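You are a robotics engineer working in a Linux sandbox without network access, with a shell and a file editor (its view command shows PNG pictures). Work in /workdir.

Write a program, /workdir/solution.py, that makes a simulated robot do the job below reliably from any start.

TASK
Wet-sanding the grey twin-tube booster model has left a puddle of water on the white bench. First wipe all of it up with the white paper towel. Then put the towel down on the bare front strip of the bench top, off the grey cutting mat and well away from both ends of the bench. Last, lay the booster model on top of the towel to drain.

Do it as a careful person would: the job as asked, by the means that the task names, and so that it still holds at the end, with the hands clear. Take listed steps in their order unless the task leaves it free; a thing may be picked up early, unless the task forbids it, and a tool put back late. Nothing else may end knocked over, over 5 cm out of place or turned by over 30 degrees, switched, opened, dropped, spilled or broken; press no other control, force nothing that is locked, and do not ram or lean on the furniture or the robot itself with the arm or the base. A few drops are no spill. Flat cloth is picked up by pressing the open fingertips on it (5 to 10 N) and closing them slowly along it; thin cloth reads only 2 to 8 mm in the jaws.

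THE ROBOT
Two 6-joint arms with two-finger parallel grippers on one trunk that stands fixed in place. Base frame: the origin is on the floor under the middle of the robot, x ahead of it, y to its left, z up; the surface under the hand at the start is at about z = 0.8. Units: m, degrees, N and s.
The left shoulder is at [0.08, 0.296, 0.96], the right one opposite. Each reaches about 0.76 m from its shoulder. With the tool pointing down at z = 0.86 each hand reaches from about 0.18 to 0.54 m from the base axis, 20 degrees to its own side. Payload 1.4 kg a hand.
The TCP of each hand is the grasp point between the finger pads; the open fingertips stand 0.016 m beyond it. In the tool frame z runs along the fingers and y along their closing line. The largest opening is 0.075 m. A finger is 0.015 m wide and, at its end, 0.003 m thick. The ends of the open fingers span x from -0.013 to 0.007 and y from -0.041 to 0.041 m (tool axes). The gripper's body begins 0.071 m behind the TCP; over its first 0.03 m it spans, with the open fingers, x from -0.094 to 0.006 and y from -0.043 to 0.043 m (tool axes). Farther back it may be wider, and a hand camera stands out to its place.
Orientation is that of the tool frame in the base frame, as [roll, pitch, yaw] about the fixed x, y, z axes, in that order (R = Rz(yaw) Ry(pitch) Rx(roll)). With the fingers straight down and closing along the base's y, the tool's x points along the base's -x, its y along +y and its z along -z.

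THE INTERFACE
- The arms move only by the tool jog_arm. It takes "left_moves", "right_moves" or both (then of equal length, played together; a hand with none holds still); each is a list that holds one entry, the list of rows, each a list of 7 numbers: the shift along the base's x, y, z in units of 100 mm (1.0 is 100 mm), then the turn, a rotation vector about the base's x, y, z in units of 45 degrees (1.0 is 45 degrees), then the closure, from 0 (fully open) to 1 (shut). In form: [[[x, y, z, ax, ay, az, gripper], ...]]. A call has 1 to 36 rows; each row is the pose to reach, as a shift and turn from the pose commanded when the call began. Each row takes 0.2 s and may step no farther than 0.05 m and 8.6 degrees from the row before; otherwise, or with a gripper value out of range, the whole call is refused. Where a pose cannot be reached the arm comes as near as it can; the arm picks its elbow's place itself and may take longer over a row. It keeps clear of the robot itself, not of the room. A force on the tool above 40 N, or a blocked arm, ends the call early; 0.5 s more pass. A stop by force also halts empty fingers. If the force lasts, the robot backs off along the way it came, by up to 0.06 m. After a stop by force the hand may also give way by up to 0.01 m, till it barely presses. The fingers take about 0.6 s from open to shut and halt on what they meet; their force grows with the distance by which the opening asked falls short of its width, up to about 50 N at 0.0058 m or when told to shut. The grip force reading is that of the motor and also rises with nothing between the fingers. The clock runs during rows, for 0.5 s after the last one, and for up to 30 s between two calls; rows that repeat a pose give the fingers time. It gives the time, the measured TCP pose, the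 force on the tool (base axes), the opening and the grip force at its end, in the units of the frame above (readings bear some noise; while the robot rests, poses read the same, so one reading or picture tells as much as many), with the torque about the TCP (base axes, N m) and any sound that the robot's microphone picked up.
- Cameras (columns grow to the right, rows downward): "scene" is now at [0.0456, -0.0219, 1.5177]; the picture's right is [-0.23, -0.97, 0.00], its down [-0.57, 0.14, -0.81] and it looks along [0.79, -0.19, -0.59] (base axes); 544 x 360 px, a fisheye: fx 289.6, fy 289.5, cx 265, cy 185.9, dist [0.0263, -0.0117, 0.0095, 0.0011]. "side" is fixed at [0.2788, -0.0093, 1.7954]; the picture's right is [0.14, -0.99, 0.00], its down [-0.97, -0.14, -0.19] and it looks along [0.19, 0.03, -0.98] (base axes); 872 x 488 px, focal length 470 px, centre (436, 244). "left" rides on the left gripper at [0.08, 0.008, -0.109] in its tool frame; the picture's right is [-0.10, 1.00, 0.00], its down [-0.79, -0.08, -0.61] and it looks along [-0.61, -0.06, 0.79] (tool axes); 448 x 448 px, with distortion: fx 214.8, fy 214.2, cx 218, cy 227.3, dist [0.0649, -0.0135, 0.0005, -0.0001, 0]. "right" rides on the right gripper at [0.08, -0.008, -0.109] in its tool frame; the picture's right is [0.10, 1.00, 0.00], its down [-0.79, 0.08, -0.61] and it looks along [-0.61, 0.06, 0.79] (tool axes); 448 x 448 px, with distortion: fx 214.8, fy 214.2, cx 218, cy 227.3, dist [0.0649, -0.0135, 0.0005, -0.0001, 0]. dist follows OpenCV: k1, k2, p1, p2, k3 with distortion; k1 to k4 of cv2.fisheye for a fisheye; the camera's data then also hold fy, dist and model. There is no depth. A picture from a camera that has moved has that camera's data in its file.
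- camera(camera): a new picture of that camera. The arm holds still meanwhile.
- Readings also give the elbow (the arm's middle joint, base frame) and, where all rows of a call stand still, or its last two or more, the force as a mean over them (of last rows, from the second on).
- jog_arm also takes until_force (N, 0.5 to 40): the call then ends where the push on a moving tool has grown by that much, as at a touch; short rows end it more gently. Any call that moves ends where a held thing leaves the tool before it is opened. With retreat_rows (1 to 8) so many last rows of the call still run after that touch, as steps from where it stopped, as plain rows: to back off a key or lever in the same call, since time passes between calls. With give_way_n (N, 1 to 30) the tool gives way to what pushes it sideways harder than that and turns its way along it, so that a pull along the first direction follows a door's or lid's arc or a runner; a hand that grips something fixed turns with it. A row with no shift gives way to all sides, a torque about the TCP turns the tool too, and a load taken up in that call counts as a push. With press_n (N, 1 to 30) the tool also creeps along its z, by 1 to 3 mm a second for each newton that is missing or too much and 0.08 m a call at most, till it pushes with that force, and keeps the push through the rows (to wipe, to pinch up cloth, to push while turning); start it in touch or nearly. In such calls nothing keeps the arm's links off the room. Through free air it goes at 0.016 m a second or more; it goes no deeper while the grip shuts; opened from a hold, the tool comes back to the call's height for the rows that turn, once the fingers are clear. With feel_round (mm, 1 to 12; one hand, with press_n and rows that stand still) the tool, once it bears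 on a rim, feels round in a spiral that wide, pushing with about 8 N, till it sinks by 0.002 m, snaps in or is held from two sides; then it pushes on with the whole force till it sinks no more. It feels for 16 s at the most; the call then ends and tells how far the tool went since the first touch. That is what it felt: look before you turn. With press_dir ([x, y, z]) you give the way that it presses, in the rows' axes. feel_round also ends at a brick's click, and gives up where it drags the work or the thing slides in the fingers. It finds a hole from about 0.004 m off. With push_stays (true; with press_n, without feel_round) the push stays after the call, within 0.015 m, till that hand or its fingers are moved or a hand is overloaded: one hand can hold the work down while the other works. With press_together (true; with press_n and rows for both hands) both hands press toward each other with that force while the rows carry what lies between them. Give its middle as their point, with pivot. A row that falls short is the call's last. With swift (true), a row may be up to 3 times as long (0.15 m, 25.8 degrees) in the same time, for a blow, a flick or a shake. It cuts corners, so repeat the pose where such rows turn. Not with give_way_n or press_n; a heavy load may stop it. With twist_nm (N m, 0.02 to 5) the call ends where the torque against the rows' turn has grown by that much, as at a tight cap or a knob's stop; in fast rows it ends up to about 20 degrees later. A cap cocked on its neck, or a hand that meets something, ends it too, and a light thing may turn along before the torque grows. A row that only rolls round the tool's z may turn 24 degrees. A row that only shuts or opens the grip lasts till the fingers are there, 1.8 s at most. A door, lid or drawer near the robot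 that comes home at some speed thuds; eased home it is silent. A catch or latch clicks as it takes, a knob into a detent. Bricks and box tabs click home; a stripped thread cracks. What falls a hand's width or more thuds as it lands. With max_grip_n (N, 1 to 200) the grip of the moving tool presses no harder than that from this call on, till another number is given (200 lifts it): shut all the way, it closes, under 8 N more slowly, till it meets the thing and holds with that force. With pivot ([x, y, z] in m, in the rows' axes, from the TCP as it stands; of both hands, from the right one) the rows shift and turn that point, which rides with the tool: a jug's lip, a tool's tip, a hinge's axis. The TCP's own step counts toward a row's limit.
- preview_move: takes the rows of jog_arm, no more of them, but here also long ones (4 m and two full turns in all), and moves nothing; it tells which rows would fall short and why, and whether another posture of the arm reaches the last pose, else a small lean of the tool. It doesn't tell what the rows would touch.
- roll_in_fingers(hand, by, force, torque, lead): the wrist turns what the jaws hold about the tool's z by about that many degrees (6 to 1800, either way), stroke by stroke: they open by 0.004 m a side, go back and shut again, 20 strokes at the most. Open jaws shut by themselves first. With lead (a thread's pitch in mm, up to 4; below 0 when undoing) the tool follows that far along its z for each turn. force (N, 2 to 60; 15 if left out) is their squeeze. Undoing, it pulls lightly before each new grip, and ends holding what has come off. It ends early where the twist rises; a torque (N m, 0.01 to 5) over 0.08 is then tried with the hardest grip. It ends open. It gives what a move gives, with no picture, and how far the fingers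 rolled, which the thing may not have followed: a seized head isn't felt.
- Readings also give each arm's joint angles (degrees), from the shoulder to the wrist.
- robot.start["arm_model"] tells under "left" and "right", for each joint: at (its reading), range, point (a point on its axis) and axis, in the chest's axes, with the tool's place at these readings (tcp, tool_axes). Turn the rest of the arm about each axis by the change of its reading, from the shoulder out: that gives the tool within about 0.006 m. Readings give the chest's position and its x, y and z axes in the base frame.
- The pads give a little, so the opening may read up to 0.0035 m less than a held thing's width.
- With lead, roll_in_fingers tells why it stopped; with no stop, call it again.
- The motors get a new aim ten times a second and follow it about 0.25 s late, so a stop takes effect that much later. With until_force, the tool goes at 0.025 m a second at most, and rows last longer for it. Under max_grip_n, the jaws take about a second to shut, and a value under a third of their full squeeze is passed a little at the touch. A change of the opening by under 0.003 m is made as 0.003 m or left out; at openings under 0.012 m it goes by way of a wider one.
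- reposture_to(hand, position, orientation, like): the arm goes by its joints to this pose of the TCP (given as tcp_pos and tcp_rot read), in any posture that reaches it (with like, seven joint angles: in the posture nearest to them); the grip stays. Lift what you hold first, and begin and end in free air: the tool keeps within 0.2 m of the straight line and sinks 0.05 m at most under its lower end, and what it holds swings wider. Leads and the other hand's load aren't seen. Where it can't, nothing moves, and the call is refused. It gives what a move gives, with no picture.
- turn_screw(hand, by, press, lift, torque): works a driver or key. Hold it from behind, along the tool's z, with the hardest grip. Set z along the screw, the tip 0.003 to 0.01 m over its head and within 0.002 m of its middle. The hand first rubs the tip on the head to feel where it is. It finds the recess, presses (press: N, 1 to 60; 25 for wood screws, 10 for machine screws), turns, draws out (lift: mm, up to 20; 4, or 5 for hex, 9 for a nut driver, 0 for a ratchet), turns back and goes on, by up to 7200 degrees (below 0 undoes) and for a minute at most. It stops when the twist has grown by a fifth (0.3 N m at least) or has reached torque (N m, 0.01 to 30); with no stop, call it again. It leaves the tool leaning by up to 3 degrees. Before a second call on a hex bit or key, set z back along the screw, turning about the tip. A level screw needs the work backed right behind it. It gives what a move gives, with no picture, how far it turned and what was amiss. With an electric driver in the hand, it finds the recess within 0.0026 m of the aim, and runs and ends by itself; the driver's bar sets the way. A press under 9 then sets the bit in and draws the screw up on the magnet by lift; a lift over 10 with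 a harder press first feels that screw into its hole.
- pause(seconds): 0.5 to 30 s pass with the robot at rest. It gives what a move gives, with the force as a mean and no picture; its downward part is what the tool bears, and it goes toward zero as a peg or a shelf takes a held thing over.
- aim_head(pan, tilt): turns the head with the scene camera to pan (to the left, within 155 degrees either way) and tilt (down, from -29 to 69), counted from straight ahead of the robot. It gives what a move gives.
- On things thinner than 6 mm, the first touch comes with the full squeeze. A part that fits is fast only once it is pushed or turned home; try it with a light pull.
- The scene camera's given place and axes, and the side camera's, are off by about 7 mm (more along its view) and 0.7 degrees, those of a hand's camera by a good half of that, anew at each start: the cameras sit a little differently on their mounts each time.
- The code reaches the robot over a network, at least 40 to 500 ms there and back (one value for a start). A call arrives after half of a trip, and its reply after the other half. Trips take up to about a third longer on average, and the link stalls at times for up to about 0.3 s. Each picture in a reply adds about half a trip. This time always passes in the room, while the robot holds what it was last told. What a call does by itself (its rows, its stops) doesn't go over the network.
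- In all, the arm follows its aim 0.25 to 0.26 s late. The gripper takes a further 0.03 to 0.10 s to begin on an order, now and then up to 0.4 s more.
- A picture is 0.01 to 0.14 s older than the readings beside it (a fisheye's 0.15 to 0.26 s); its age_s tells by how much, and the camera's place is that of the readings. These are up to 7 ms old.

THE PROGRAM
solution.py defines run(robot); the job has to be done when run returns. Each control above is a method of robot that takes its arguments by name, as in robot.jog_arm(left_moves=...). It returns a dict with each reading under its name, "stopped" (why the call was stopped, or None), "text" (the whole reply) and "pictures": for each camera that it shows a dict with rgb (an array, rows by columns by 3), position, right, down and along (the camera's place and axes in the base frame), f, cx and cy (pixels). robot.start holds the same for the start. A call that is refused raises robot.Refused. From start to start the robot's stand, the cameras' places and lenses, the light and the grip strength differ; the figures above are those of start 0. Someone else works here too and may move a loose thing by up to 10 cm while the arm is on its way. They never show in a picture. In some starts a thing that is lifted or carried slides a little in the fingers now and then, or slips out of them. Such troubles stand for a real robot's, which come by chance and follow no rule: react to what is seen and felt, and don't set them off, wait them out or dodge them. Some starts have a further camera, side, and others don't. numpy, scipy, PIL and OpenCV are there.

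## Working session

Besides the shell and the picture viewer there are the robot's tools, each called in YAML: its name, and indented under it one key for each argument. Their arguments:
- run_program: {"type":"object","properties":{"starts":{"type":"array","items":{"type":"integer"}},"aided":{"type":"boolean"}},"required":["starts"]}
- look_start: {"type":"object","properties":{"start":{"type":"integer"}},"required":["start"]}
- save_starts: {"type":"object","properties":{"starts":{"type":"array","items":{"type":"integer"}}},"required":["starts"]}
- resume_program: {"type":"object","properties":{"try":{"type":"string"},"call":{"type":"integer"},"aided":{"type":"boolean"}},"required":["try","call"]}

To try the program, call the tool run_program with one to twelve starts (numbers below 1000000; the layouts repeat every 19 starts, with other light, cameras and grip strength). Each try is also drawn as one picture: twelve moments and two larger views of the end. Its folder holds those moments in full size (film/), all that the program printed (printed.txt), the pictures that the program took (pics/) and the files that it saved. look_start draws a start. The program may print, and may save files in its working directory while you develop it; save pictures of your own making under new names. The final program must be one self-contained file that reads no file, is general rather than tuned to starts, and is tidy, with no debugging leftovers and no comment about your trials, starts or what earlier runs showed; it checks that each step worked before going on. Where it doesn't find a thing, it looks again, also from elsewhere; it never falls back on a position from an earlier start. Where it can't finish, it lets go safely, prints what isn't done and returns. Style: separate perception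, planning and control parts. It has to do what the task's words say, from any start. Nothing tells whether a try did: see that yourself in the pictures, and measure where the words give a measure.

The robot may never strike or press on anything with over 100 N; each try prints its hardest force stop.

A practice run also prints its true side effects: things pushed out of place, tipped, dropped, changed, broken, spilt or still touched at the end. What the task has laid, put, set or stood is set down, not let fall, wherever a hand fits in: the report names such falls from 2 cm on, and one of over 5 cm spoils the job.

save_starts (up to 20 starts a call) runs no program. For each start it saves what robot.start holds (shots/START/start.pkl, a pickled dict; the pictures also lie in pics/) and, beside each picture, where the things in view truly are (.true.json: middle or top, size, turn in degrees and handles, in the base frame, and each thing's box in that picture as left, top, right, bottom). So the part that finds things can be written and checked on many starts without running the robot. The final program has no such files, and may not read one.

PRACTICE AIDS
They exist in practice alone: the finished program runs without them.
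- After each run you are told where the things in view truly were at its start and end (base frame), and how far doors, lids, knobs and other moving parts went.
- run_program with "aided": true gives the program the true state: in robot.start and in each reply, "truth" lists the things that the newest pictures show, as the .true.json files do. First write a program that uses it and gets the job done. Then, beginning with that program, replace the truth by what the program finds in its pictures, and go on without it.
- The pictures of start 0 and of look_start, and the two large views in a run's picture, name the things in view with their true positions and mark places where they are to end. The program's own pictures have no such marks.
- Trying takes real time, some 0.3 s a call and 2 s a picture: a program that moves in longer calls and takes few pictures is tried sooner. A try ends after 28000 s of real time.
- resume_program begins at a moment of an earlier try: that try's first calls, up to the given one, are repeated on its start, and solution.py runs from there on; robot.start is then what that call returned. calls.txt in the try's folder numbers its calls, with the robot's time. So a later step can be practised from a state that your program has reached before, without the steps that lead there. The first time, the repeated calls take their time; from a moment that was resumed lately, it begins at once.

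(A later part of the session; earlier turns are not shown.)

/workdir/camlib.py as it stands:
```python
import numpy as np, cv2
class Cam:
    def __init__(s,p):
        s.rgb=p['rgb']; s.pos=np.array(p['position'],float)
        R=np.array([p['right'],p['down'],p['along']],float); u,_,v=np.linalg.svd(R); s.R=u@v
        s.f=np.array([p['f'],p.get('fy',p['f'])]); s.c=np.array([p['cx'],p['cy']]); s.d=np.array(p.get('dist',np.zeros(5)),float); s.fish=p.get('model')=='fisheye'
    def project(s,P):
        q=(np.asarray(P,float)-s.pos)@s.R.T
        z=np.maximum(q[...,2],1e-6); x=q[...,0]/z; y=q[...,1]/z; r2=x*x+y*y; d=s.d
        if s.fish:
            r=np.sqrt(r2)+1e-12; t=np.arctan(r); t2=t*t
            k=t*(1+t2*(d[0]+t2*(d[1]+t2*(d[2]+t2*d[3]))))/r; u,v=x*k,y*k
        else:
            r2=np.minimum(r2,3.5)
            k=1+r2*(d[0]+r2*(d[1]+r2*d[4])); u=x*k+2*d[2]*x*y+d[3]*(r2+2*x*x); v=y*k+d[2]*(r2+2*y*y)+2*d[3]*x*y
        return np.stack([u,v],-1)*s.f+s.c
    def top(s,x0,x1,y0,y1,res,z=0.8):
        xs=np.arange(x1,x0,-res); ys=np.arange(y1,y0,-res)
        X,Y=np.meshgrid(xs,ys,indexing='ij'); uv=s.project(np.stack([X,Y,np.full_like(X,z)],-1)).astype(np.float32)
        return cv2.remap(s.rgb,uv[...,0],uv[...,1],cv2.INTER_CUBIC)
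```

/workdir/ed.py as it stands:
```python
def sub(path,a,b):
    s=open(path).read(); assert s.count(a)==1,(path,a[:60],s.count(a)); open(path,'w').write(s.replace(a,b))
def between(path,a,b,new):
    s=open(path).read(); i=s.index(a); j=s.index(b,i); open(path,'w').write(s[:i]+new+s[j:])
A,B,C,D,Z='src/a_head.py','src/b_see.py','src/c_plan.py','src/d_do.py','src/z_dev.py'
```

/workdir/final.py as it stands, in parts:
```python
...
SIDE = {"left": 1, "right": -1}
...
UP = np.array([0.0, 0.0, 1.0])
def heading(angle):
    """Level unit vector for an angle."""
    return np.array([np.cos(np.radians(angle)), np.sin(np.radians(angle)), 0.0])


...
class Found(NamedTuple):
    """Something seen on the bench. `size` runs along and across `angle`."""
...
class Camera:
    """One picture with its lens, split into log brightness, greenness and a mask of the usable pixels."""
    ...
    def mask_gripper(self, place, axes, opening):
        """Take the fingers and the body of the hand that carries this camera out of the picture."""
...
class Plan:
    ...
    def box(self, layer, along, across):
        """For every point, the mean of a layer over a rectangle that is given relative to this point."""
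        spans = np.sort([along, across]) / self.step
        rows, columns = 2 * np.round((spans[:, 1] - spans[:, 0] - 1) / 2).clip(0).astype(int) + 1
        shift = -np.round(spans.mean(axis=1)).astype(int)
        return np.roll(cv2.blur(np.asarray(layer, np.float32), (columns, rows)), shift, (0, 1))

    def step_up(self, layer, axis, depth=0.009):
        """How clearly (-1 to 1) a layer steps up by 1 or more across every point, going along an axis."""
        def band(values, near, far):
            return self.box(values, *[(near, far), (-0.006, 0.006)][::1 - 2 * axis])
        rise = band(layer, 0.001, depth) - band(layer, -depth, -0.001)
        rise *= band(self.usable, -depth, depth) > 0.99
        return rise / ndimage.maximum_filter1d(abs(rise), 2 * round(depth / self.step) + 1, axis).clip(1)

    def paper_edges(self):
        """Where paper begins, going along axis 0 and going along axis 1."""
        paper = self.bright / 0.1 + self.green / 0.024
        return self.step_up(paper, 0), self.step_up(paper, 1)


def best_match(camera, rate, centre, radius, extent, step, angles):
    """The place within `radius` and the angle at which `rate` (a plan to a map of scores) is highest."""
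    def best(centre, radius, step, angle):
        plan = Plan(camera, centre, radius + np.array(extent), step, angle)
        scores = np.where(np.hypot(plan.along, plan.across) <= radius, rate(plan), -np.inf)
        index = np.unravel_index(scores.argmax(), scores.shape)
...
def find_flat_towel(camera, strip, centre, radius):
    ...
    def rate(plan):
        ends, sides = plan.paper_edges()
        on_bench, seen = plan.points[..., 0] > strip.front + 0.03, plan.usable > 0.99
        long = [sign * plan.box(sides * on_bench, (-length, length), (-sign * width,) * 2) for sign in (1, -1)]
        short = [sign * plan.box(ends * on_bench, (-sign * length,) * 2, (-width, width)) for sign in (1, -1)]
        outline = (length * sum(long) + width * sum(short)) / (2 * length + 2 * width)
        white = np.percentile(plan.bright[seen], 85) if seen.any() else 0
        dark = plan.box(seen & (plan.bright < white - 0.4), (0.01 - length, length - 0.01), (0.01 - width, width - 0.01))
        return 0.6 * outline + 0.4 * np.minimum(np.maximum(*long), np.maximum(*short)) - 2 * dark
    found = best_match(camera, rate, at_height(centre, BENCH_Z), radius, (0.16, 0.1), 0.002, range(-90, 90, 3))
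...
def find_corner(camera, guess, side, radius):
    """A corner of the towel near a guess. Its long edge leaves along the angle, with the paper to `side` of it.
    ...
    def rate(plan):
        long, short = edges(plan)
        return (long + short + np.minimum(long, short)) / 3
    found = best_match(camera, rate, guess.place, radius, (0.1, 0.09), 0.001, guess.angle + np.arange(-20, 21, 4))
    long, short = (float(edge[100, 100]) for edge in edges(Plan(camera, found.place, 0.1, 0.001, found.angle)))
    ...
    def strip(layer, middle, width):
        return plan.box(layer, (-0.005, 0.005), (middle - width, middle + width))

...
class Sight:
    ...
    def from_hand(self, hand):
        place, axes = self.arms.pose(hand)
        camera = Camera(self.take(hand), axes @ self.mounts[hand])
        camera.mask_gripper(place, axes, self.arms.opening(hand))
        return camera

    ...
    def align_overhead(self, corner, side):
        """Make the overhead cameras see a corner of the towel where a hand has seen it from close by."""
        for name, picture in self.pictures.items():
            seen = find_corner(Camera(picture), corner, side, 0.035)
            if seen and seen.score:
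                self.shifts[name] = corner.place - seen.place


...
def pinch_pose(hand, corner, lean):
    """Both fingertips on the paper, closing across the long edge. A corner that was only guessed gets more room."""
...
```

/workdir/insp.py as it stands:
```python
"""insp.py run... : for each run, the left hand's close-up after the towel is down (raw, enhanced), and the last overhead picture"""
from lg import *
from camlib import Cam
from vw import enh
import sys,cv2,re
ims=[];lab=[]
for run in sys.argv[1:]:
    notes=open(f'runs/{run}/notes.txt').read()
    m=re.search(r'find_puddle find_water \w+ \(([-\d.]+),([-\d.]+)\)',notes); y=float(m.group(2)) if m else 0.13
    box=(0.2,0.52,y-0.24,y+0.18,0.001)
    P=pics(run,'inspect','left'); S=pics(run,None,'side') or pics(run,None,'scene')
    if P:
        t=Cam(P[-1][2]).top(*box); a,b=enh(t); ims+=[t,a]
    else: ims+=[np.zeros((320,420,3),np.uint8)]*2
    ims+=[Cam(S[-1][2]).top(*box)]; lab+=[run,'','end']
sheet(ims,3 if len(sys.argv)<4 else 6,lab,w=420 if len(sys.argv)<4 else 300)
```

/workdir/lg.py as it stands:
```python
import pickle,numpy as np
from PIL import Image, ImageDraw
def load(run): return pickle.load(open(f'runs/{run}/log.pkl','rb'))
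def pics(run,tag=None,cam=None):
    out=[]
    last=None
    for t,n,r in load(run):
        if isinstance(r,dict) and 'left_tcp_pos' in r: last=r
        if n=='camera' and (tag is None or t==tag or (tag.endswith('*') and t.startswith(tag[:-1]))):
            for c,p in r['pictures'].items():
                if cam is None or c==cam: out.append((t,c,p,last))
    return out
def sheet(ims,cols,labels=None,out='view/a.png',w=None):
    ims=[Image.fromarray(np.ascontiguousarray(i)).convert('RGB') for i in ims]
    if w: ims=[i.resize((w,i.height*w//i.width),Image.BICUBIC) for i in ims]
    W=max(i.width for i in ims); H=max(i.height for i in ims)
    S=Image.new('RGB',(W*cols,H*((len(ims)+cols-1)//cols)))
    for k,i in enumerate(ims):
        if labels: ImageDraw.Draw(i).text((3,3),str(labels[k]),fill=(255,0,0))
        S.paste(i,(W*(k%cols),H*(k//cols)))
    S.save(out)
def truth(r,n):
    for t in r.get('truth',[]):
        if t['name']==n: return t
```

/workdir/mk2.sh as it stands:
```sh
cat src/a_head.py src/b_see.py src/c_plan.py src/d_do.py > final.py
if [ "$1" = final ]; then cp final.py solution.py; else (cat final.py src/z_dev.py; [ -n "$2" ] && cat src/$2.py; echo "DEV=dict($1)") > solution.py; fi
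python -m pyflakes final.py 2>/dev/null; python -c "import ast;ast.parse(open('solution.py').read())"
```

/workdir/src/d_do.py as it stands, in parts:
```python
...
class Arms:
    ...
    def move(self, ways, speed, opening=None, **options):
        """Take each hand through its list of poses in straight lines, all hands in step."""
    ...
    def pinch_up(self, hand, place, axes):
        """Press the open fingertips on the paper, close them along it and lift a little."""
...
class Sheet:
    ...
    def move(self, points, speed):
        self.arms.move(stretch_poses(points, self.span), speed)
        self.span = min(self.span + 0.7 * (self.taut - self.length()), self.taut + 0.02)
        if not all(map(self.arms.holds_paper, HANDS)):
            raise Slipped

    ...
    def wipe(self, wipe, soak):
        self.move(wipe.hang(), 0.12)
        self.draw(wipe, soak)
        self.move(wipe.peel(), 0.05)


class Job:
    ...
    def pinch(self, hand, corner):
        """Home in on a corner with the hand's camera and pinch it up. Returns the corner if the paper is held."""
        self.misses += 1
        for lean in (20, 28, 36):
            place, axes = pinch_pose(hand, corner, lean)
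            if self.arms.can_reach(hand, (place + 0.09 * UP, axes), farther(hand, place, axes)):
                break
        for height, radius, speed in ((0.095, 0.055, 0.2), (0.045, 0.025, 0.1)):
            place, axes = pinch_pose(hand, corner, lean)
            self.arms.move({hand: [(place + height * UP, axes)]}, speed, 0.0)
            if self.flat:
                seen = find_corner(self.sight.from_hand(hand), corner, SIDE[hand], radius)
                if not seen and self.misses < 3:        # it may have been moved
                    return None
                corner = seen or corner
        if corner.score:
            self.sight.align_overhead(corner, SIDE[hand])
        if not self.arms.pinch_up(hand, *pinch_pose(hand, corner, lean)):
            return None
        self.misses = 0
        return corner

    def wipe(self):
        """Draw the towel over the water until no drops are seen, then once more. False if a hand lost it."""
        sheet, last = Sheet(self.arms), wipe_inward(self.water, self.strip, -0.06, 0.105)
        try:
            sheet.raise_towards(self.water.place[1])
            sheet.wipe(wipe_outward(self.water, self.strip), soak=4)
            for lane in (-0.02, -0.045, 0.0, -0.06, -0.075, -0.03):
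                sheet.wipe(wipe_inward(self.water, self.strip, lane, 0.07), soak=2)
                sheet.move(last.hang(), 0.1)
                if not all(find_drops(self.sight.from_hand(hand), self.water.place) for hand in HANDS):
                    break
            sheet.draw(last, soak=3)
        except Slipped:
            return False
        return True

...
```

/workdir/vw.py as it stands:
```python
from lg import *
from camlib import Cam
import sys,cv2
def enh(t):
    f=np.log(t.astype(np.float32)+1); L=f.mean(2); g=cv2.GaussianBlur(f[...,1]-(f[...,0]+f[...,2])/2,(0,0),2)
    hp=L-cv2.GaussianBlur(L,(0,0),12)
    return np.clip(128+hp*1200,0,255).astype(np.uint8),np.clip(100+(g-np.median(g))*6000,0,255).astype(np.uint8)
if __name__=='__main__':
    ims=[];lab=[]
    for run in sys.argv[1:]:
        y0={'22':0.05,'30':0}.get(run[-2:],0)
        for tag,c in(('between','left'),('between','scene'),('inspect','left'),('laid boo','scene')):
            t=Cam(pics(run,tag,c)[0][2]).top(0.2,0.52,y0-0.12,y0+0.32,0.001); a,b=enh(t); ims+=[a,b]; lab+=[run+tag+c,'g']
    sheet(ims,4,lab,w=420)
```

View /workdir/view/a.png

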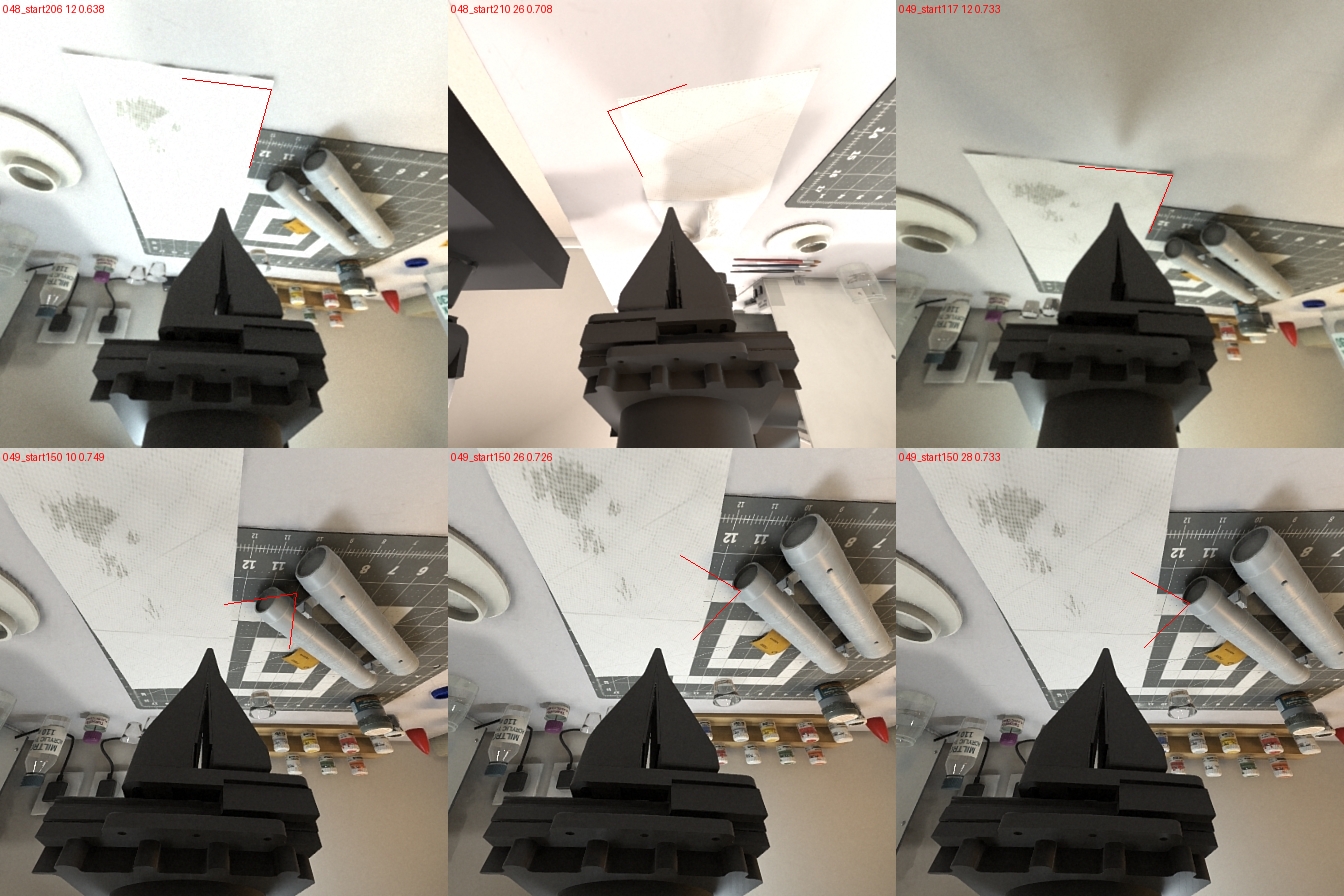

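```bash
cd /workdir && cp final.py final_old.py && python - <<'E'
from ed import *
sub(B,'''        return self.step_up(paper, 0), self.step_up(paper, 1)
''','''        return self.step_up(paper, 0), self.step_up(paper, 1)

    def too_dark(self, along, across):
        """For every point, the share of a rectangle beside it that is too dark to be paper."""
        seen = self.usable > 0.99
        white = np.percentile(self.bright[seen], 85) if seen.any() else 0
        return self.box(seen & (self.bright < white - 0.4), along, across)
''')
between(B,"        on_bench, seen = plan.points","        long = [","        on_bench = plan.points[..., 0] > strip.front + 0.03\n")
between(B,"        white = np.percentile(plan.bright[seen], 85) if seen.any() else 0\n        dark","        return 0.6 * outline","        dark = plan.too_dark((0.01 - length, length - 0.01), (0.01 - width, width - 0.01))\n")
sub(B,"        return (long + short + np.minimum(long, short)) / 3\n","        return (long + short + np.minimum(long, short)) / 3 - 3 * plan.too_dark((0.005, 0.04), (side * 0.005, side * 0.04))\n")
E
sh mk2.sh final; cat > ev14.py <<'E'
import pickle,numpy as np,sys
import final as N, final_old as O
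from multiprocessing import Pool
D=[d for d in pickle.load(open('corners.pkl','rb')) if not (d['run']=='049_start150' and d['i']<30) and d['found'][3]>0]
def one(k):
    d=D[k]; rng=np.random.default_rng(k); out=[]
    x,y,a,s=d['found']; P=np.array([x,y,.8]); side=N.SIDE[d['hand']]
    offs=[np.zeros(3)]+[N.heading(rng.uniform(0,360))*rng.uniform(.075,.12) for _ in range(3)]
    for M in (O,N):
        c=M.Camera(d['pic'],d['axes']@d['mount']); c.mask_gripper(d['place'],d['axes'],d['opening'])
        r=[]
        for o in offs:
            f=M.find_corner(c,M.Found(P+o,a),side,0.055)
            r.append(None if f is None else (round(f.score,2),round(float(np.linalg.norm(f.place-P)),3)))
        out.append(r)
    return d['run'],d['i'],d['hand'],out
with Pool(2) as p: R=p.map(one,range(len(D)))
for j,name in enumerate(('old','new')):
    t=[r[3][j][0] for r in R]; f=[x for r in R for x in r[3][j][1:]]
    print(name,'true ok',sum(bool(x and x[0]>0 and x[1]<.004) for x in t),'of',len(t),'false accepted',sum(bool(x and x[0]>0 and x[1]>.01) for x in f),'guess-only',sum(bool(x and x[0]==0) for x in f),'of',len(f))
for r in R:
    if any(x and x[0]>0 and x[1]>.01 for x in r[3][1][1:]) or not(r[3][1][0] and r[3][1][0][1]<.004): print(r[:3],r[3][1])
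E
time python ev14.py
```

```text
old true ok 126 of 128 false accepted 64 guess-only 28 of 384
new true ok 126 of 128 false accepted 20 guess-only 29 of 384
('041_start45', 26, 'left') [(0.83, 0.001), None, (0.63, 0.031), None]
('041_start46', 23, 'left') [(1.0, 0.001), (0.75, 0.142), None, None]
('043_start106', 25, 'right') [(0.65, 0.004), (0.0, 0.082), None, (0.0, 0.062)]
('043_start126', 15, 'right') [(0.88, 0.0), None, (0.73, 0.015), None]
('043_start144', 12, 'right') [(1.0, 0.0), (0.61, 0.016), None, None]
('043_start149', 22, 'left') [(0.95, 0.001), (0.79, 0.171), None, None]
('043_start149', 24, 'left') [(0.94, 0.0), None, None, (0.62, 0.013)]
('043_start7', 29, 'left') [(0.97, 0.0), None, (0.8, 0.149), (0.0, 0.077)]
('048_start200', 14, 'right') [(1.02, 0.001), None, None, (0.63, 0.061)]
('048_start201', 14, 'right') [(0.96, 0.0), (0.74, 0.017), None, None]
('048_start205', 14, 'right') [(0.95, 0.001), None, None, (0.65, 0.019)]
('048_start207', 14, 'right') [(0.98, 0.001), None, (0.67, 0.029), (0.63, 0.034)]
('048_start207', 30, 'left') [(0.86, 0.001), (0.64, 0.104), None, (0.64, 0.104)]
('048_start208', 14, 'right') [(0.82, 0.001), None, None, (0.64, 0.02)]
('048_start209', 14, 'right') [(0.99, 0.001), (0.71, 0.025), None, None]
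('048_start211', 14, 'right') [(1.0, 0.001), (0.68, 0.025), None, None]
('049_start126', 28, 'left') [(1.0, 0.009), None, None, None]
('049_start126', 30, 'left') [(0.92, 0.001), (0.65, 0.097), None, None]
('049_start150', 39, 'right') [(0.9, 0.001), None, None, (0.65, 0.02)]
('049_start150', 65, 'left') [(1.0, 0.001), None, None, (0.62, 0.15)]
real	0m42.908s
user	1m20.863s
sys	0m1.862s
```

```bash
cd /workdir && python - <<'E'
from ed import *
between(D,"        for height, radius, speed in ((0.095","    def wipe(self):\n        \"\"\"Draw the towel over",'''        for height, back, radius, speed in ((0.095, 0.035, 0.07, 0.2), (0.045, 0.0, 0.03, 0.1)):
            place, axes = pinch_pose(hand, corner, lean)
            self.arms.move({hand: [(place + height * UP - back * heading(corner.angle), axes)]}, speed, 0.0)
            if self.flat:
                seen = find_corner(self.sight.from_hand(hand), corner, SIDE[hand], radius)
                if not seen and self.misses < 3:        # it may have been moved
                    return None
                corner = seen or corner
        if not self.arms.pinch_up(hand, *pinch_pose(hand, corner, lean)):
            return None
        if corner.score:
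            self.sight.align_overhead(corner, SIDE[hand])
        self.misses = 0
        return corner

''')
sub(B,"seen = find_corner(Camera(picture), corner, side, 0.035)","seen = find_corner(Camera(picture), corner, side, 0.045)")
E
sh mk2.sh "inspect=1,noside=1"; grep -n "back" src/d_do.py | head -20
```

```text
91:        """Take the aim back to where the hand has come to rest along `way`, so that it no longer pushes."""
126:        # A straight push makes the soft arm creep outward, so it slants back a little.
213:        return np.array([(self.strip.front + self.strip.back) / 2, y, BENCH_Z])
235:        middle = np.array([self.strip.back, 0.0, BENCH_Z])
293:        for height, back, radius, speed in ((0.095, 0.035, 0.07, 0.2), (0.045, 0.0, 0.03, 0.1)):
295:            self.arms.move({hand: [(place + height * UP - back * heading(corner.angle), axes)]}, speed, 0.0)
348:            place, cameras = np.array([self.strip.back, self.towel.place[1], BENCH_Z]), self.sight.overhead()
417:        """Carry the booster to a pose, or else back to where it was. False if it went back or slipped out."""
```

run_program:
  starts: [150,126,106,135]

```text
start 150: the program ran to its end; ended at 206 s after 94 calls; force stops 0; side effects: none; picture: runs/050_start150/film.png
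truly, at the start (base frame, m): paper towel middle [0.61, -0.11, 0.802], its own corners [[0.475, -0.196, 0.803], [0.754, -0.179, 0.803], [0.745, -0.024, 0.802], [0.466, -0.041, 0.803]], 100% lying open; bench front top [0.345, 0.0, 0.8], turned -90.0 degrees; twin booster model middle [0.603, 0.096, 0.818], turned -126.0 degrees; display base middle [0.58, -0.275, 0.81], turned -90.0 degrees; curled sandpaper middle [0.66, 0.073, 0.804], its own corners [[0.66, 0.102, 0.802], [0.634, 0.062, 0.802], [0.661, 0.044, 0.802], [0.687, 0.085, 0.802]], 100% lying open; cutting mat middle [0.672, 0.051, 0.801], turned -90.0 degrees; wide brush middle [0.593, -0.367, 0.804], turned 1.0 degrees; unpainted model wing middle [0.55, 0.425, 0.802], turned -95.0 degrees; black clamp handle middle [0.625, 0.355, 0.807], turned to -0.0 degrees (shut 0.0, open 40.0); round brush middle [0.601, -0.394, 0.804], turned 4.0 degrees
truly, at the end (base frame, m): paper towel middle [0.308, 0.06, 0.801], its own corners [[0.363, -0.07, 0.8], [0.369, 0.187, 0.805], [0.266, 0.184, 0.811], [0.265, -0.065, 0.813]], 48% lying open; bench front top [0.345, 0.0, 0.8], turned -90.0 degrees; twin booster model middle [0.305, 0.036, 0.817], turned -91.0 degrees; stirring stick middle [0.515, 0.52, 0.801], turned -87.0 degrees; unpainted model wing middle [0.55, 0.425, 0.802], turned -95.0 degrees; vice jaw middle [0.282, -0.79, 0.85], slid to 0.0 (shut 0.0, open 0.08); booth fan switch middle [0.604, -0.486, 0.831], turned to -13.0 degrees (shut -13.0, open 13.0); coarse sanding stick middle [0.575, 0.57, 0.804], turned -93.0 degrees; round brush middle [0.601, -0.394, 0.804], turned 4.0 degrees; fine brush middle [0.61, -0.427, 0.804], turned 7.0 degrees; wide brush middle [0.593, -0.367, 0.804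], turned 1.0 degrees; paint shaker cord middle [0.466, 0.754, 0.807]; display base middle [0.58, -0.275, 0.81], turned -90.0 degrees; paint shaker plug middle [0.35, 0.853, 0.88], turned 0.0 degrees; black clamp handle middle [0.625, 0.355, 0.807], turned to -0.0 degrees (shut 0.0, open 40.0); spring clamp middle [0.637, 0.367, 0.807], turned -52.0 degrees
truly, parts that move: black clamp handle turns from 0 (shut) to 40 (open) degrees: -0 at the start, -0 to -0 on the way, -0 at the end; vice jaw slides from 0 (shut) to 80 (open) mm: 0 at the start, 0 to 0 on the way, 0 at the end; vice screw bar turns from 0 (shut) to 200 (open) degrees: 0 at the start, 0 to 0 on the way, 0 at the end; booth fan switch turns from -13 (shut) to 13 (open) degrees: -13 at the start, -13 to -13 on the way, -13 at the end; shaker switch turns from -13 (shut) to 13 (open) degrees: -13 at the start, -13 to -13 on the way, -13 at the end; booth light switch turns from -13 (shut) to 13 (open) degrees: -13 at the start, -13 to -13 on the way, -13 at the end
Done.
{'take_first_corner': 2, 'pinch': 3, 'pinch_up': 3, 'level_fingers': 3} cuts 0 real 657

start 126: the program ran to its end; ended at 228 s after 110 calls; force stops 0; side effects: none; picture: runs/050_start126/film.png
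truly, at the start (base frame, m): paper towel middle [0.61, -0.06, 0.802], its own corners [[0.475, -0.146, 0.803], [0.754, -0.129, 0.803], [0.745, 0.026, 0.802], [0.466, 0.009, 0.803]], 100% lying open; bench front top [0.345, 0.05, 0.8], turned -90.0 degrees; twin booster model middle [0.603, 0.146, 0.818], turned -126.0 degrees; unpainted model wing middle [0.55, 0.475, 0.802], turned -95.0 degrees; display base middle [0.58, -0.225, 0.81], turned -90.0 degrees; black clamp handle middle [0.625, 0.405, 0.807], turned to -0.0 degrees (shut 0.0, open 40.0); curled sandpaper middle [0.66, 0.123, 0.804], its own corners [[0.66, 0.152, 0.802], [0.634, 0.112, 0.802], [0.661, 0.094, 0.802], [0.687, 0.135, 0.802]], 100% lying open; spring clamp middle [0.637, 0.417, 0.807], turned -52.0 degrees; flat sandpaper middle [0.656, 0.401, 0.8], its own corners [[0.629, 0.416, 0.8], [0.651, 0.371, 0.8], [0.682, 0.386, 0.8], [0.66, 0.431, 0.8]], 100% lying open; cutting mat middle [0.672, 0.101, 0.801], turned -90.0 degrees; stirring stick middle [0.515, 0.57, 0.801], turned -87.0 degrees; wide brush middle [0.593, -0.317, 0.804], turned 1.0 degrees
truly, at the end (base frame, m): paper towel middle [0.304, 0.091, 0.802], its own corners [[0.345, -0.028, 0.802], [0.351, 0.209, 0.8], [0.262, 0.225, 0.805], [0.259, -0.033, 0.808]], 48% lying open; bench front top [0.345, 0.05, 0.8], turned -90.0 degrees; twin booster model middle [0.315, 0.121, 0.817], turned -89.0 degrees; vice jaw middle [0.282, -0.74, 0.85], slid to 0.0 (shut 0.0, open 0.08); vice screw bar middle [0.195, -0.74, 0.846], turned to 0.0 degrees (shut 0.0, open 200.0); stirring stick middle [0.515, 0.57, 0.801], turned -87.0 degrees; unpainted model wing middle [0.55, 0.475, 0.802], turned -95.0 degrees; booth fan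 switch middle [0.604, -0.436, 0.831], turned to -13.0 degrees (shut -13.0, open 13.0); booth light switch middle [0.604, -0.464, 0.831], turned to -13.0 degrees (shut -13.0, open 13.0); fine brush middle [0.61, -0.377, 0.804], turned 7.0 degrees; round brush middle [0.601, -0.344, 0.804], turned 4.0 degrees; wide brush middle [0.593, -0.317, 0.804], turned 1.0 degrees; coarse sanding stick middle [0.575, 0.62, 0.804], turned -93.0 degrees; black clamp handle middle [0.625, 0.405, 0.807], turned to -0.0 degrees (shut 0.0, open 40.0); display base middle [0.58, -0.225, 0.81], turned -90.0 degrees; spring clamp middle [0.637, 0.417, 0.807], turned -52.0 degrees
truly, parts that move: black clamp handle turns from 0 (shut) to 40 (open) degrees: -0 at the start, -0 to -0 on the way, -0 at the end; vice jaw slides from 0 (shut) to 80 (open) mm: 0 at the start, 0 to 0 on the way, 0 at the end; vice screw bar turns from 0 (shut) to 200 (open) degrees: 0 at the start, 0 to 0 on the way, 0 at the end; booth fan switch turns from -13 (shut) to 13 (open) degrees: -13 at the start, -13 to -13 on the way, -13 at the end; booth light switch turns from -13 (shut) to 13 (open) degrees: -13 at the start, -13 to -13 on the way, -13 at the end; shaker switch turns from -13 (shut) to 13 (open) degrees: -13 at the start, -13 to -13 on the way, -13 at the end
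Done.
{'pinch': 3, 'pinch_up': 3, 'level_fingers': 3, 'take_second_corner': 2} cuts 0 real 939

start 106: the program ran to its end; ended at 186 s after 74 calls; force stops 0; side effects: none; picture: runs/050_start106/film.png
truly, at the start (base frame, m): paper towel middle [0.61, -0.11, 0.802], its own corners [[0.475, -0.196, 0.803], [0.754, -0.179, 0.803], [0.745, -0.024, 0.802], [0.466, -0.041, 0.803]], 100% lying open; bench front top [0.345, 0.0, 0.8], turned -90.0 degrees; twin booster model middle [0.603, 0.096, 0.818], turned -126.0 degrees; display base middle [0.58, -0.275, 0.81], turned -90.0 degrees; curled sandpaper middle [0.66, 0.073, 0.804], its own corners [[0.66, 0.102, 0.802], [0.634, 0.062, 0.802], [0.661, 0.044, 0.802], [0.687, 0.085, 0.802]], 100% lying open; wide brush middle [0.593, -0.367, 0.804], turned 1.0 degrees; cutting mat middle [0.672, 0.051, 0.801], turned -90.0 degrees; unpainted model wing middle [0.55, 0.425, 0.802], turned -95.0 degrees; black clamp handle middle [0.625, 0.355, 0.807], turned to -0.0 degrees (shut 0.0, open 40.0); round brush middle [0.601, -0.394, 0.804], turned 4.0 degrees
truly, at the end (base frame, m): paper towel middle [0.312, 0.06, 0.801], its own corners [[0.364, -0.077, 0.8], [0.37, 0.193, 0.801], [0.259, 0.177, 0.806], [0.261, -0.049, 0.805]], 57% lying open; bench front top [0.345, 0.0, 0.8], turned -90.0 degrees; twin booster model middle [0.316, 0.039, 0.817], turned -87.0 degrees; stirring stick middle [0.515, 0.52, 0.801], turned -87.0 degrees; unpainted model wing middle [0.55, 0.425, 0.802], turned -95.0 degrees; vice jaw middle [0.282, -0.79, 0.85], slid to 0.0 (shut 0.0, open 0.08); vice screw bar middle [0.195, -0.79, 0.846], turned to 0.0 degrees (shut 0.0, open 200.0); booth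 fan switch middle [0.604, -0.486, 0.831], turned to -13.0 degrees (shut -13.0, open 13.0); booth light switch middle [0.604, -0.514, 0.831], turned to -13.0 degrees (shut -13.0, open 13.0); coarse sanding stick middle [0.575, 0.57, 0.804], turned -93.0 degrees; round brush middle [0.601, -0.394, 0.804], turned 4.0 degrees; fine brush middle [0.61, -0.427, 0.804], turned 7.0 degrees; wide brush middle [0.593, -0.367, 0.804], turned 1.0 degrees; display base middle [0.58, -0.275, 0.81], turned -90.0 degrees; shaker switch middle [0.598, 0.616, 0.832], turned to -13.0 degrees (shut -13.0, open 13.0); paint shaker cord middle [0.466, 0.754, 0.807]
truly, parts that move: black clamp handle turns from 0 (shut) to 40 (open) degrees: -0 at the start, -0 to -0 on the way, -0 at the end; vice jaw slides from 0 (shut) to 80 (open) mm: 0 at the start, 0 to 0 on the way, 0 at the end; vice screw bar turns from 0 (shut) to 200 (open) degrees: 0 at the start, 0 to 0 on the way, 0 at the end; booth fan switch turns from -13 (shut) to 13 (open) degrees: -13 at the start, -13 to -13 on the way, -13 at the end; booth light switch turns from -13 (shut) to 13 (open) degrees: -13 at the start, -13 to -13 on the way, -13 at the end; shaker switch turns from -13 (shut) to 13 (open) degrees: -13 at the start, -13 to -13 on the way, -13 at the end
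Done.
{} cuts 0 real 692

start 135: the program ran to its end; ended at 173 s after 83 calls; force stops 0; side effects: none; picture: runs/050_start135/film.png
truly, at the start (base frame, m): paper towel middle [0.61, -0.11, 0.802], its own corners [[0.475, -0.196, 0.803], [0.754, -0.179, 0.803], [0.745, -0.024, 0.802], [0.466, -0.041, 0.803]], 100% lying open; bench front top [0.345, 0.0, 0.8], turned -90.0 degrees; twin booster model middle [0.603, 0.097, 0.818], turned -126.0 degrees; curled sandpaper middle [0.66, 0.073, 0.804], its own corners [[0.66, 0.102, 0.802], [0.634, 0.062, 0.802], [0.661, 0.045, 0.802], [0.687, 0.085, 0.802]], 100% lying open; display base middle [0.58, -0.275, 0.81], turned -90.0 degrees; unpainted model wing middle [0.55, 0.425, 0.802], turned -95.0 degrees; black clamp handle middle [0.625, 0.355, 0.807], turned to -0.0 degrees (shut 0.0, open 40.0); cutting mat middle [0.672, 0.051, 0.801], turned -90.0 degrees; spring clamp middle [0.637, 0.367, 0.807], turned -52.0 degrees
truly, at the end (base frame, m): paper towel middle [0.305, 0.05, 0.801], its own corners [[0.346, -0.082, 0.8], [0.372, 0.173, 0.8], [0.269, 0.182, 0.8], [0.267, -0.068, 0.818]], 54% lying open; bench front top [0.345, 0.0, 0.8], turned -90.0 degrees; twin booster model middle [0.309, 0.031, 0.817], turned -90.0 degrees; stirring stick middle [0.515, 0.52, 0.801], turned -87.0 degrees; unpainted model wing middle [0.55, 0.425, 0.802], turned -95.0 degrees; vice jaw middle [0.282, -0.79, 0.85], slid to 0.0 (shut 0.0, open 0.08); booth fan switch middle [0.604, -0.486, 0.831], turned to -13.0 degrees (shut -13.0, open 13.0); vice screw bar middle [0.195, -0.79, 0.846], turned to 0.0 degrees (shut 0.0, open 200.0); booth light switch middle [0.604, -0.514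, 0.831], turned to -13.0 degrees (shut -13.0, open 13.0); coarse sanding stick middle [0.575, 0.57, 0.804], turned -93.0 degrees; round brush middle [0.601, -0.394, 0.804], turned 4.0 degrees; fine brush middle [0.61, -0.427, 0.804], turned 7.0 degrees; wide brush middle [0.593, -0.366, 0.804], turned 1.0 degrees; display base middle [0.58, -0.275, 0.81], turned -90.0 degrees; paint shaker cord middle [0.466, 0.754, 0.807]; shaker switch middle [0.598, 0.616, 0.832], turned to -13.0 degrees (shut -13.0, open 13.0)
truly, parts that move: black clamp handle turns from 0 (shut) to 40 (open) degrees: -0 at the start, -0 to -0 on the way, -0 at the end; vice jaw slides from 0 (shut) to 80 (open) mm: 0 at the start, 0 to 0 on the way, 0 at the end; vice screw bar turns from 0 (shut) to 200 (open) degrees: 0 at the start, 0 to 0 on the way, 0 at the end; booth fan switch turns from -13 (shut) to 13 (open) degrees: -13 at the start, -13 to -13 on the way, -13 at the end; booth light switch turns from -13 (shut) to 13 (open) degrees: -13 at the start, -13 to -13 on the way, -13 at the end; shaker switch turns from -13 (shut) to 13 (open) degrees: -13 at the start, -13 to -13 on the way, -13 at the end
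Done.
{} cuts 0 real 644
```

```bash
cd /workdir && for s in 150 126; do echo == $s; grep -v "wipe\|grasp\|booster\|release\|set_down" runs/050_start$s/notes.txt | cut -c1-130; done; grep find_drops runs/050*/notes.txt | cut -c1-90; python insp.py 050_start150 050_start126 050_start106 050_start135
```

```text
== 150
6 6.9 get_ready find_strip scene [ 0.211  0.523 -0.834  0.846]
6 6.9 get_ready ->  None
6 6.9 get_ready mounts {'left': array([ 1., -2.,  1.]), 'right': array([1., 7., 0.])}
7 6.9 take_first_corner find_flat_towel scene (0.643,-0.102) a-1 s0.526 [0.28  0.155]
10 12.1 pinch find_corner hand (0.465,-0.044) a5 s1 []
12 14.3 pinch find_corner hand (0.467,-0.043) a6 s0.953 []
15 20.8 level_fingers -> right None
17 26.3 pinch_up -> right False
17 26.3 pinch -> right None
17 26.3 take_first_corner ->  None
20 30.9 take_first_corner find_flat_towel scene (0.626,-0.102) a-2 s0.729 [0.28  0.155]
23 35.8 pinch find_corner hand (0.459,-0.025) a4 s0.972 []
25 38.0 pinch find_corner hand (0.460,-0.023) a3 s0.963 []
33 50.8 level_fingers -> right None
35 56.7 pinch_up -> right True
35 56.7 pinch find_corner scene (0.460,-0.023) a3 s0 []
35 56.7 pinch -> right (0.460,-0.023) a3 s0.963 []
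36 63.6 take_first_corner ->  None
36 63.6 find_puddle find_strip scene [ 0.211  0.523 -0.834  0.846]
36 63.6 find_puddle find_water scene (0.381,0.130) a0 s0.00266 [0.056 0.072]
36 63.6 find_puddle ->  None
37 63.6 take_second_corner find_corner scene (0.321,-0.072) a-86 s0.954 []
40 68.6 pinch find_corner hand (0.308,-0.055) a-88 s0.619 []
42 70.6 pinch find_corner hand (0.309,-0.057) a-87 s0.836 []
46 78.5 level_fingers -> left None
48 84.9 pinch_up -> left True
48 84.9 pinch find_corner scene (0.321,-0.071) a-86 s0.955 []
48 84.9 pinch -> left (0.309,-0.057) a-87 s0.836 []
48 84.9 take_second_corner -> right None
69 161.3 put_towel_down find_laid_towel scene (0.314,0.070) a90 s0.0164 [0.274 0.067]
69 161.3 put_towel_down find_water scene None
69 161.3 put_towel_down ->  True
69 161.3 put_towel_down shifts {'scene': array([-12.,  14.,   0.])} towel (0.314,0.070) a90 s0.0164 [0.274 0.067]
== 126
6 5.9 get_ready find_strip scene [ 0.193  0.502 -0.699  0.843]
6 5.9 get_ready ->  None
6 5.9 get_ready mounts {'left': array([ 2., -3.,  1.]), 'right': array([3., 0., 2.])}
7 5.9 take_first_corner find_flat_towel scene (0.610,-0.072) a3 s0.396 [0.28  0.155]
9 9.7 take_first_corner find_flat_towel hand (0.628,-0.035) a6 s0.634 [0.28  0.155]
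14 16.5 pinch find_corner hand (0.476,0.026) a5 s0.863 []
16 18.1 pinch find_corner hand (0.474,0.020) a7 s0.982 []
19 23.7 level_fingers -> right None
21 29.0 pinch_up -> right True
21 29.0 pinch find_corner scene (0.476,0.009) a8 s0 []
21 29.0 pinch -> right (0.474,0.020) a7 s0.982 []
22 36.1 take_first_corner ->  None
22 36.1 find_puddle find_strip scene [ 0.193  0.502 -0.699  0.843]
22 36.1 find_puddle find_water scene (0.345,0.163) a0 s6.5e-06 [0.004 0.002]
24 38.6 find_puddle find_water hand (0.338,0.179) a0 s0.00242 [0.054 0.066]
25 41.1 find_puddle ->  None
26 41.1 take_second_corner find_corner scene (0.322,0.003) a-89 s0 []
29 44.8 pinch find_corner hand (0.277,-0.033) a-80 s0.981 []
31 46.8 pinch find_corner hand (0.281,-0.023) a-81 s0.975 []
33 51.3 level_fingers -> left None
35 56.4 pinch_up -> left False
35 56.4 pinch -> left None
35 56.4 take_second_corner -> right None
38 60.5 take_second_corner find_corner scene (0.322,0.003) a-89 s0 []
41 64.2 pinch find_corner hand (0.293,-0.027) a-82 s0.968 []
43 65.9 pinch find_corner hand (0.298,-0.020) a-83 s0.982 []
47 72.6 level_fingers -> left None
49 76.9 pinch_up -> left True
49 76.9 pinch find_corner scene (0.298,-0.020) a-83 s0 []
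49 76.9 pinch -> left (0.298,-0.020) a-83 s0.982 []
49 76.9 take_second_corner -> right None
85 191.9 put_towel_down find_laid_towel scene None
85 191.9 put_towel_down find_water scene None
85 191.9 put_towel_down ->  True
85 191.9 put_towel_down shifts {'scene': array([0., 0., 0.])} towel (0.316,0.121) a90 s0 [0.262 0.095]
runs/050_start106/notes.txt:42 109.9 wipe find_drops hand 0.0
runs/050_start126/notes.txt:62 122.0 wipe find_drops hand 4.4e-05
runs/050_start126/notes.txt:63 122.0 wipe find_drops hand 6.9e-05
runs/050_start126/notes.txt:70 143.6 wipe find_drops hand 1.8999999999999998e-05
runs/050_start126/notes.txt:71 143.6 wipe find_drops hand 9.999999999999999e-05
runs/050_start126/notes.txt:78 165.4 wipe find_drops hand 0.0
runs/050_start135/notes.txt:43 92.7 wipe find_drops hand 6.599999999999999e-05
runs/050_start135/notes.txt:44 92.7 wipe find_drops hand 5.3e-05
runs/050_start135/notes.txt:51 112.6 wipe find_drops hand 0.0
runs/050_start150/notes.txt:61 132.5 wipe find_drops hand 6.9e-05
runs/050_start150/notes.txt:62 132.5 wipe find_drops hand 0.0
```

View /workdir/view/a.png

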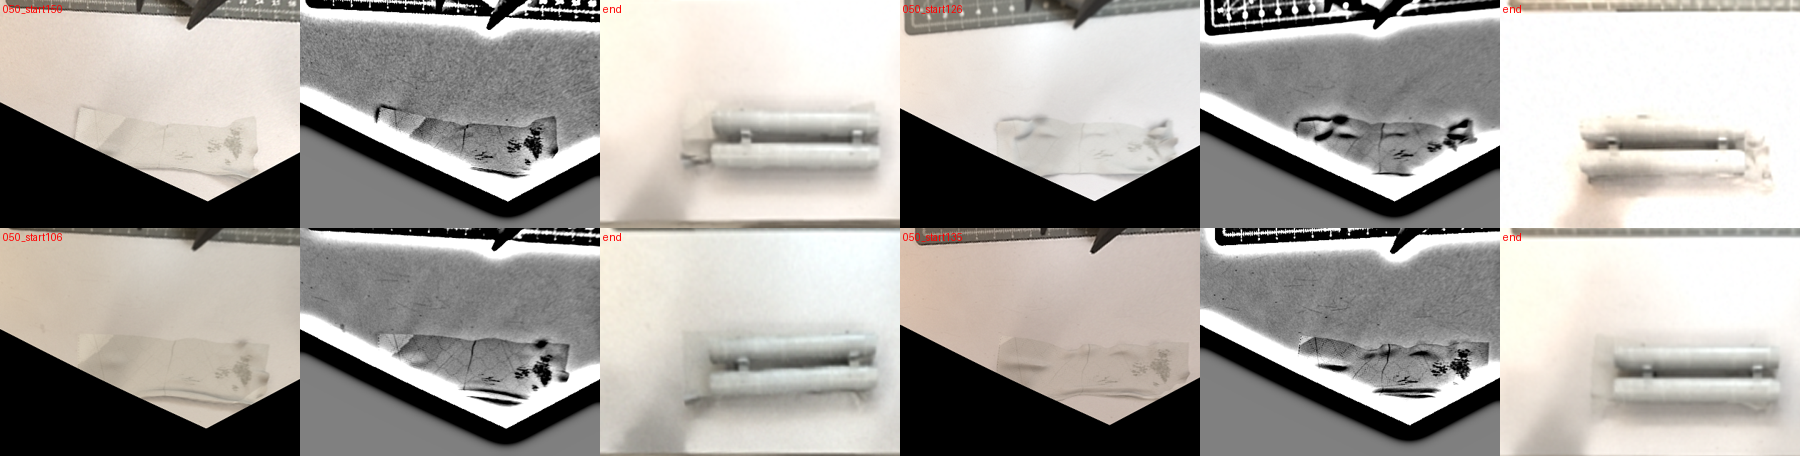

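```bash
cd /workdir && cat > pin.py <<'E'
import lg,sys,glob,numpy as np
from final import *
np.set_printoptions(precision=3,suppress=True,linewidth=200)
for run in sorted(sum((glob.glob('runs/'+a+'*') for a in sys.argv[1:]),[])):
    run=run[5:]; log=lg.load(run); notes=open(f'runs/{run}/notes.txt').read().split('\n')
    for n in notes:
        if 'pinch_up ->' not in n: continue
        end=int(n.split()[0]); hand=n.split()[4]; ok=n.split()[5]
        i=end
        while log[i-1][0] in('pinch_up','level_fingers'): i-=1
        sh=[];fz=[];zs=[]
        for t,nn,r in log[i:end-1]:
            ax=Rotation.from_euler('xyz',r[hand+'_tcp_rot'],degrees=True).as_matrix(); h=np.cross(ax[:,1],UP)
            sh.append(np.dot(r[hand+'_torque'],h)/(9*.025)); fz.append(r[hand+'_ft_force'][2]); zs.append(np.degrees(np.arcsin(ax[2,1])))
        print(run,hand[0],ok[0],'share',np.round(sh,2),'roll',np.round(zs,1),'fz',np.round(fz[:2],0),'open %.4f'%log[end][2][hand+'_opening'])
E
python pin.py 048 049 050
```

```text
048_start200 r T share [0.11 0.08] roll [0.5 0.9] fz [1. 9.] open 0.0017
048_start200 l T share [-0.2  -0.88 -0.78 -0.48 -0.04] roll [ 0.7  0.8  0.2 -0.3 -1.1] fz [2. 8.] open 0.0015
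048_start201 r T share [-0.02 -0.74 -0.1 ] roll [0.5 0.5 0.1] fz [2. 8.] open 0.0017
048_start201 l T share [-0.25 -0.97 -0.26] roll [0.6 1.  0.6] fz [3. 8.] open 0.0016
048_start202 r T share [-0.06  0.26] roll [0.5 1.5] fz [2. 9.] open 0.0016
048_start202 l T share [-0.17 -0.26] roll [0.6 1.2] fz [1. 8.] open 0.0016
048_start203 r T share [ 0.04 -0.9  -0.15] roll [ 0.2  0.4 -0.1] fz [2. 8.] open 0.0017
048_start203 l T share [-0.08 -1.02 -0.69  0.28] roll [ 0.5  0.7  0.2 -0.3] fz [1. 9.] open 0.0015
048_start204 r T share [-0.13 -0.58 -0.25] roll [ 0.5  0.4 -0.3] fz [2. 8.] open 0.0016
048_start204 l T share [ 0.01 -0.76  0.33] roll [0.7 0.6 0.2] fz [2. 6.] open 0.0016
048_start205 r T share [-0.04  0.49 -0.31] roll [0.7 1.8 2.2] fz [2. 8.] open 0.0017
048_start205 l T share [-0.35 -0.79 -0.79 -0.8  -0.22] roll [ 0.7  0.5 -0.4 -0.8 -1.7] fz [2. 8.] open 0.0017
048_start206 r T share [ 0.03 -0.45  0.38] roll [0.5 0.6 0.3] fz [2. 8.] open 0.0016
048_start206 l T share [-0.29  0.45] roll [0.4 1.5] fz [1. 9.] open 0.0016
048_start207 r T share [-0.15 -0.65 -0.64 -0.6  -0.63 -0.16] roll [ 0.2  0.7 -0.1 -0.9 -1.8 -2.9] fz [3. 9.] open 0.0017
048_start207 l T share [-0.19 -0.98 -0.57  0.05] roll [ 0.6  0.2  0.  -0.4] fz [2. 7.] open 0.0017
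048_start208 r T share [-0.2  -0.43] roll [0.2 0.7] fz [1. 8.] open 0.0018
048_start208 l T share [-0.21 -0.92 -0.66 -0.62 -0.37] roll [ 0.7  0.5 -0.1 -0.8 -1.7] fz [2. 8.] open 0.0015
048_start209 r T share [-0.02  0.77 -0.1 ] roll [0.3 0.8 1.3] fz [2. 8.] open 0.0016
048_start209 l T share [-0.12 -0.13] roll [0.5 1.7] fz [ 1. 11.] open 0.0016
048_start210 r T share [ 0.14 -0.74 -0.7   0.11] roll [-0.   0.3 -0.4 -1.1] fz [1. 8.] open 0.0017
048_start210 l T share [ 0.01 -0.41] roll [0.7 0.7] fz [0. 7.] open 0.0015
048_start211 r T share [-0.14  0.33] roll [0.6 1.4] fz [ 1. 10.] open 0.0017
048_start211 l T share [-0.26 -0.84 -0.58 -0.67 -0.22] roll [ 0.7  0.6 -0.  -0.9 -1.8] fz [3. 9.] open 0.0017
049_start106 r T share [-0.11 -0.58  0.01] roll [-0.3  0.4  0. ] fz [1. 7.] open 0.0017
049_start106 l T share [-0.13 -0.49  0.45] roll [0.6 0.7 0.4] fz [3. 6.] open 0.0017
049_start110 r T share [-0.04  0.53 -0.31] roll [0.3 1.7 2.2] fz [ 2. 10.] open 0.0018
049_start110 l T share [ 0.11 -1.01 -0.57 -0.62 -0.61  0.44] roll [ 0.8  0.6 -0.1 -0.9 -1.1 -1.8] fz [3. 8.] open 0.0018
049_start117 r T share [ 0.27 -0.74 -0.57 -0.26] roll [ 0.3  0.2 -0.5 -0.7] fz [-1.  5.] open 0.0017
049_start117 l T share [-0.19 -0.97 -0.86 -0.67  0.45] roll [ 0.6  0.4 -0.6 -1.  -1.4] fz [2. 8.] open 0.0015
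049_start126 r T share [-0.1  -0.15] roll [0.5 1. ] fz [3. 7.] open 0.0018
049_start126 l T share [-0.17 -0.71 -0.89 -0.47 -0.48 -0.4 ] roll [ 0.3  0.1 -1.  -1.9 -3.  -4. ] fz [1. 9.] open 0.0014
049_start130 r T share [-0.2  -0.7  -0.07] roll [0.7 0.6 0.3] fz [2. 8.] open 0.0018
049_start130 l T share [-0.4   0.48 -0.94 -0.28] roll [0.6 1.8 2.3 2. ] fz [2. 8.] open 0.0015
049_start135 r T share [-0.07  0.19] roll [-0.1  0.7] fz [2. 8.] open 0.0017
049_start135 l T share [-0.39 -0.78 -0.86 -0.65  0.19] roll [-0.1  0.2 -0.7 -1.2 -1.9] fz [1. 7.] open 0.0017
049_start140 r T share [ 0.18 -0.81 -0.24] roll [ 0.5  0.1 -0.5] fz [3. 8.] open 0.0017
049_start140 l T share [-0.14 -0.76  0.14] roll [0.5 1.1 0.7] fz [ 3. 10.] open 0.0017
049_start143 r T share [-0.11  0.39] roll [0.3 0.9] fz [3. 9.] open 0.0017
049_start143 l T share [-0.14 -0.91 -0.6  -0.74  0.26] roll [ 0.7  0.6  0.1 -0.7 -1.2] fz [2. 7.] open 0.0017
049_start150 r F share [ 0.08 -0.08] roll [ 0.4 -0.4] fz [ 1. -0.] open 0.0000
049_start150 r F share [0.28 0.11] roll [ 0.2 -0.7] fz [0. 0.] open 0.0000
049_start150 r F share [-0.14 -0.52 -0.43] roll [-0.1  0.2 -0.5] fz [1. 8.] open 0.0000
049_start150 r T share [-0.04 -0.84 -0.73 -0.46 -0.64 -0.42] roll [-0.1  0.3 -0.2 -1.1 -1.9 -3. ] fz [2. 9.] open 0.0019
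049_start150 l T share [-0.23 -0.89 -0.71  0.09] roll [ 0.5  0.6  0.  -0.5] fz [2. 8.] open 0.0016
049_start151 r T share [-0.17 -0.37] roll [0.5 0.6] fz [ 2. 10.] open 0.0018
049_start151 l T share [-0.26 -1.06 -0.88 -0.71 -0.45 -0.04] roll [ 0.4  0.4 -0.1 -1.  -1.9 -2.2] fz [2. 8.] open 0.0018
050_start106 r T share [-0.09 -1.05 -0.25] roll [0.4 0.6 0.2] fz [1. 9.] open 0.0018
050_start106 l T share [-0.03 -0.7   0.01] roll [0.5 1.  0.7] fz [1. 9.] open 0.0017
050_start126 r T share [-0.21 -0.52 -0.04] roll [-0.   0.5  0.3] fz [3. 8.] open 0.0018
050_start126 l F share [-0.13 -0.4 ] roll [0.3 0.2] fz [ 2. 10.] open 0.0000
050_start126 l T share [-0.1  -0.54 -0.52 -0.25] roll [ 0.3  0.2 -0.5 -1.3] fz [ 2. 10.] open 0.0014
050_start135 r T share [ 0.06 -0.06] roll [0.2 1.1] fz [2. 9.] open 0.0017
050_start135 l T share [ 0.01 -0.9  -0.79 -0.74 -0.37] roll [ 0.1  0.3 -0.3 -1.4 -2.2] fz [ 1. 10.] open 0.0017
050_start150 r F share [-0.15 -0.7  -0.39] roll [0.4 0.7 0. ] fz [2. 6.] open 0.0000
050_start150 r T share [-0.11 -1.18 -0.87 -0.77 -0.72 -0.58  0.55 -0.08] roll [ 0.2  0.6  0.1 -0.7 -1.8 -2.8 -3.3 -3.1] fz [2. 9.] open 0.0016
050_start150 l T share [-0.29 -0.98 -0.76 -0.04] roll [ 0.4  0.6  0.2 -0.2] fz [2. 8.] open 0.0016
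```

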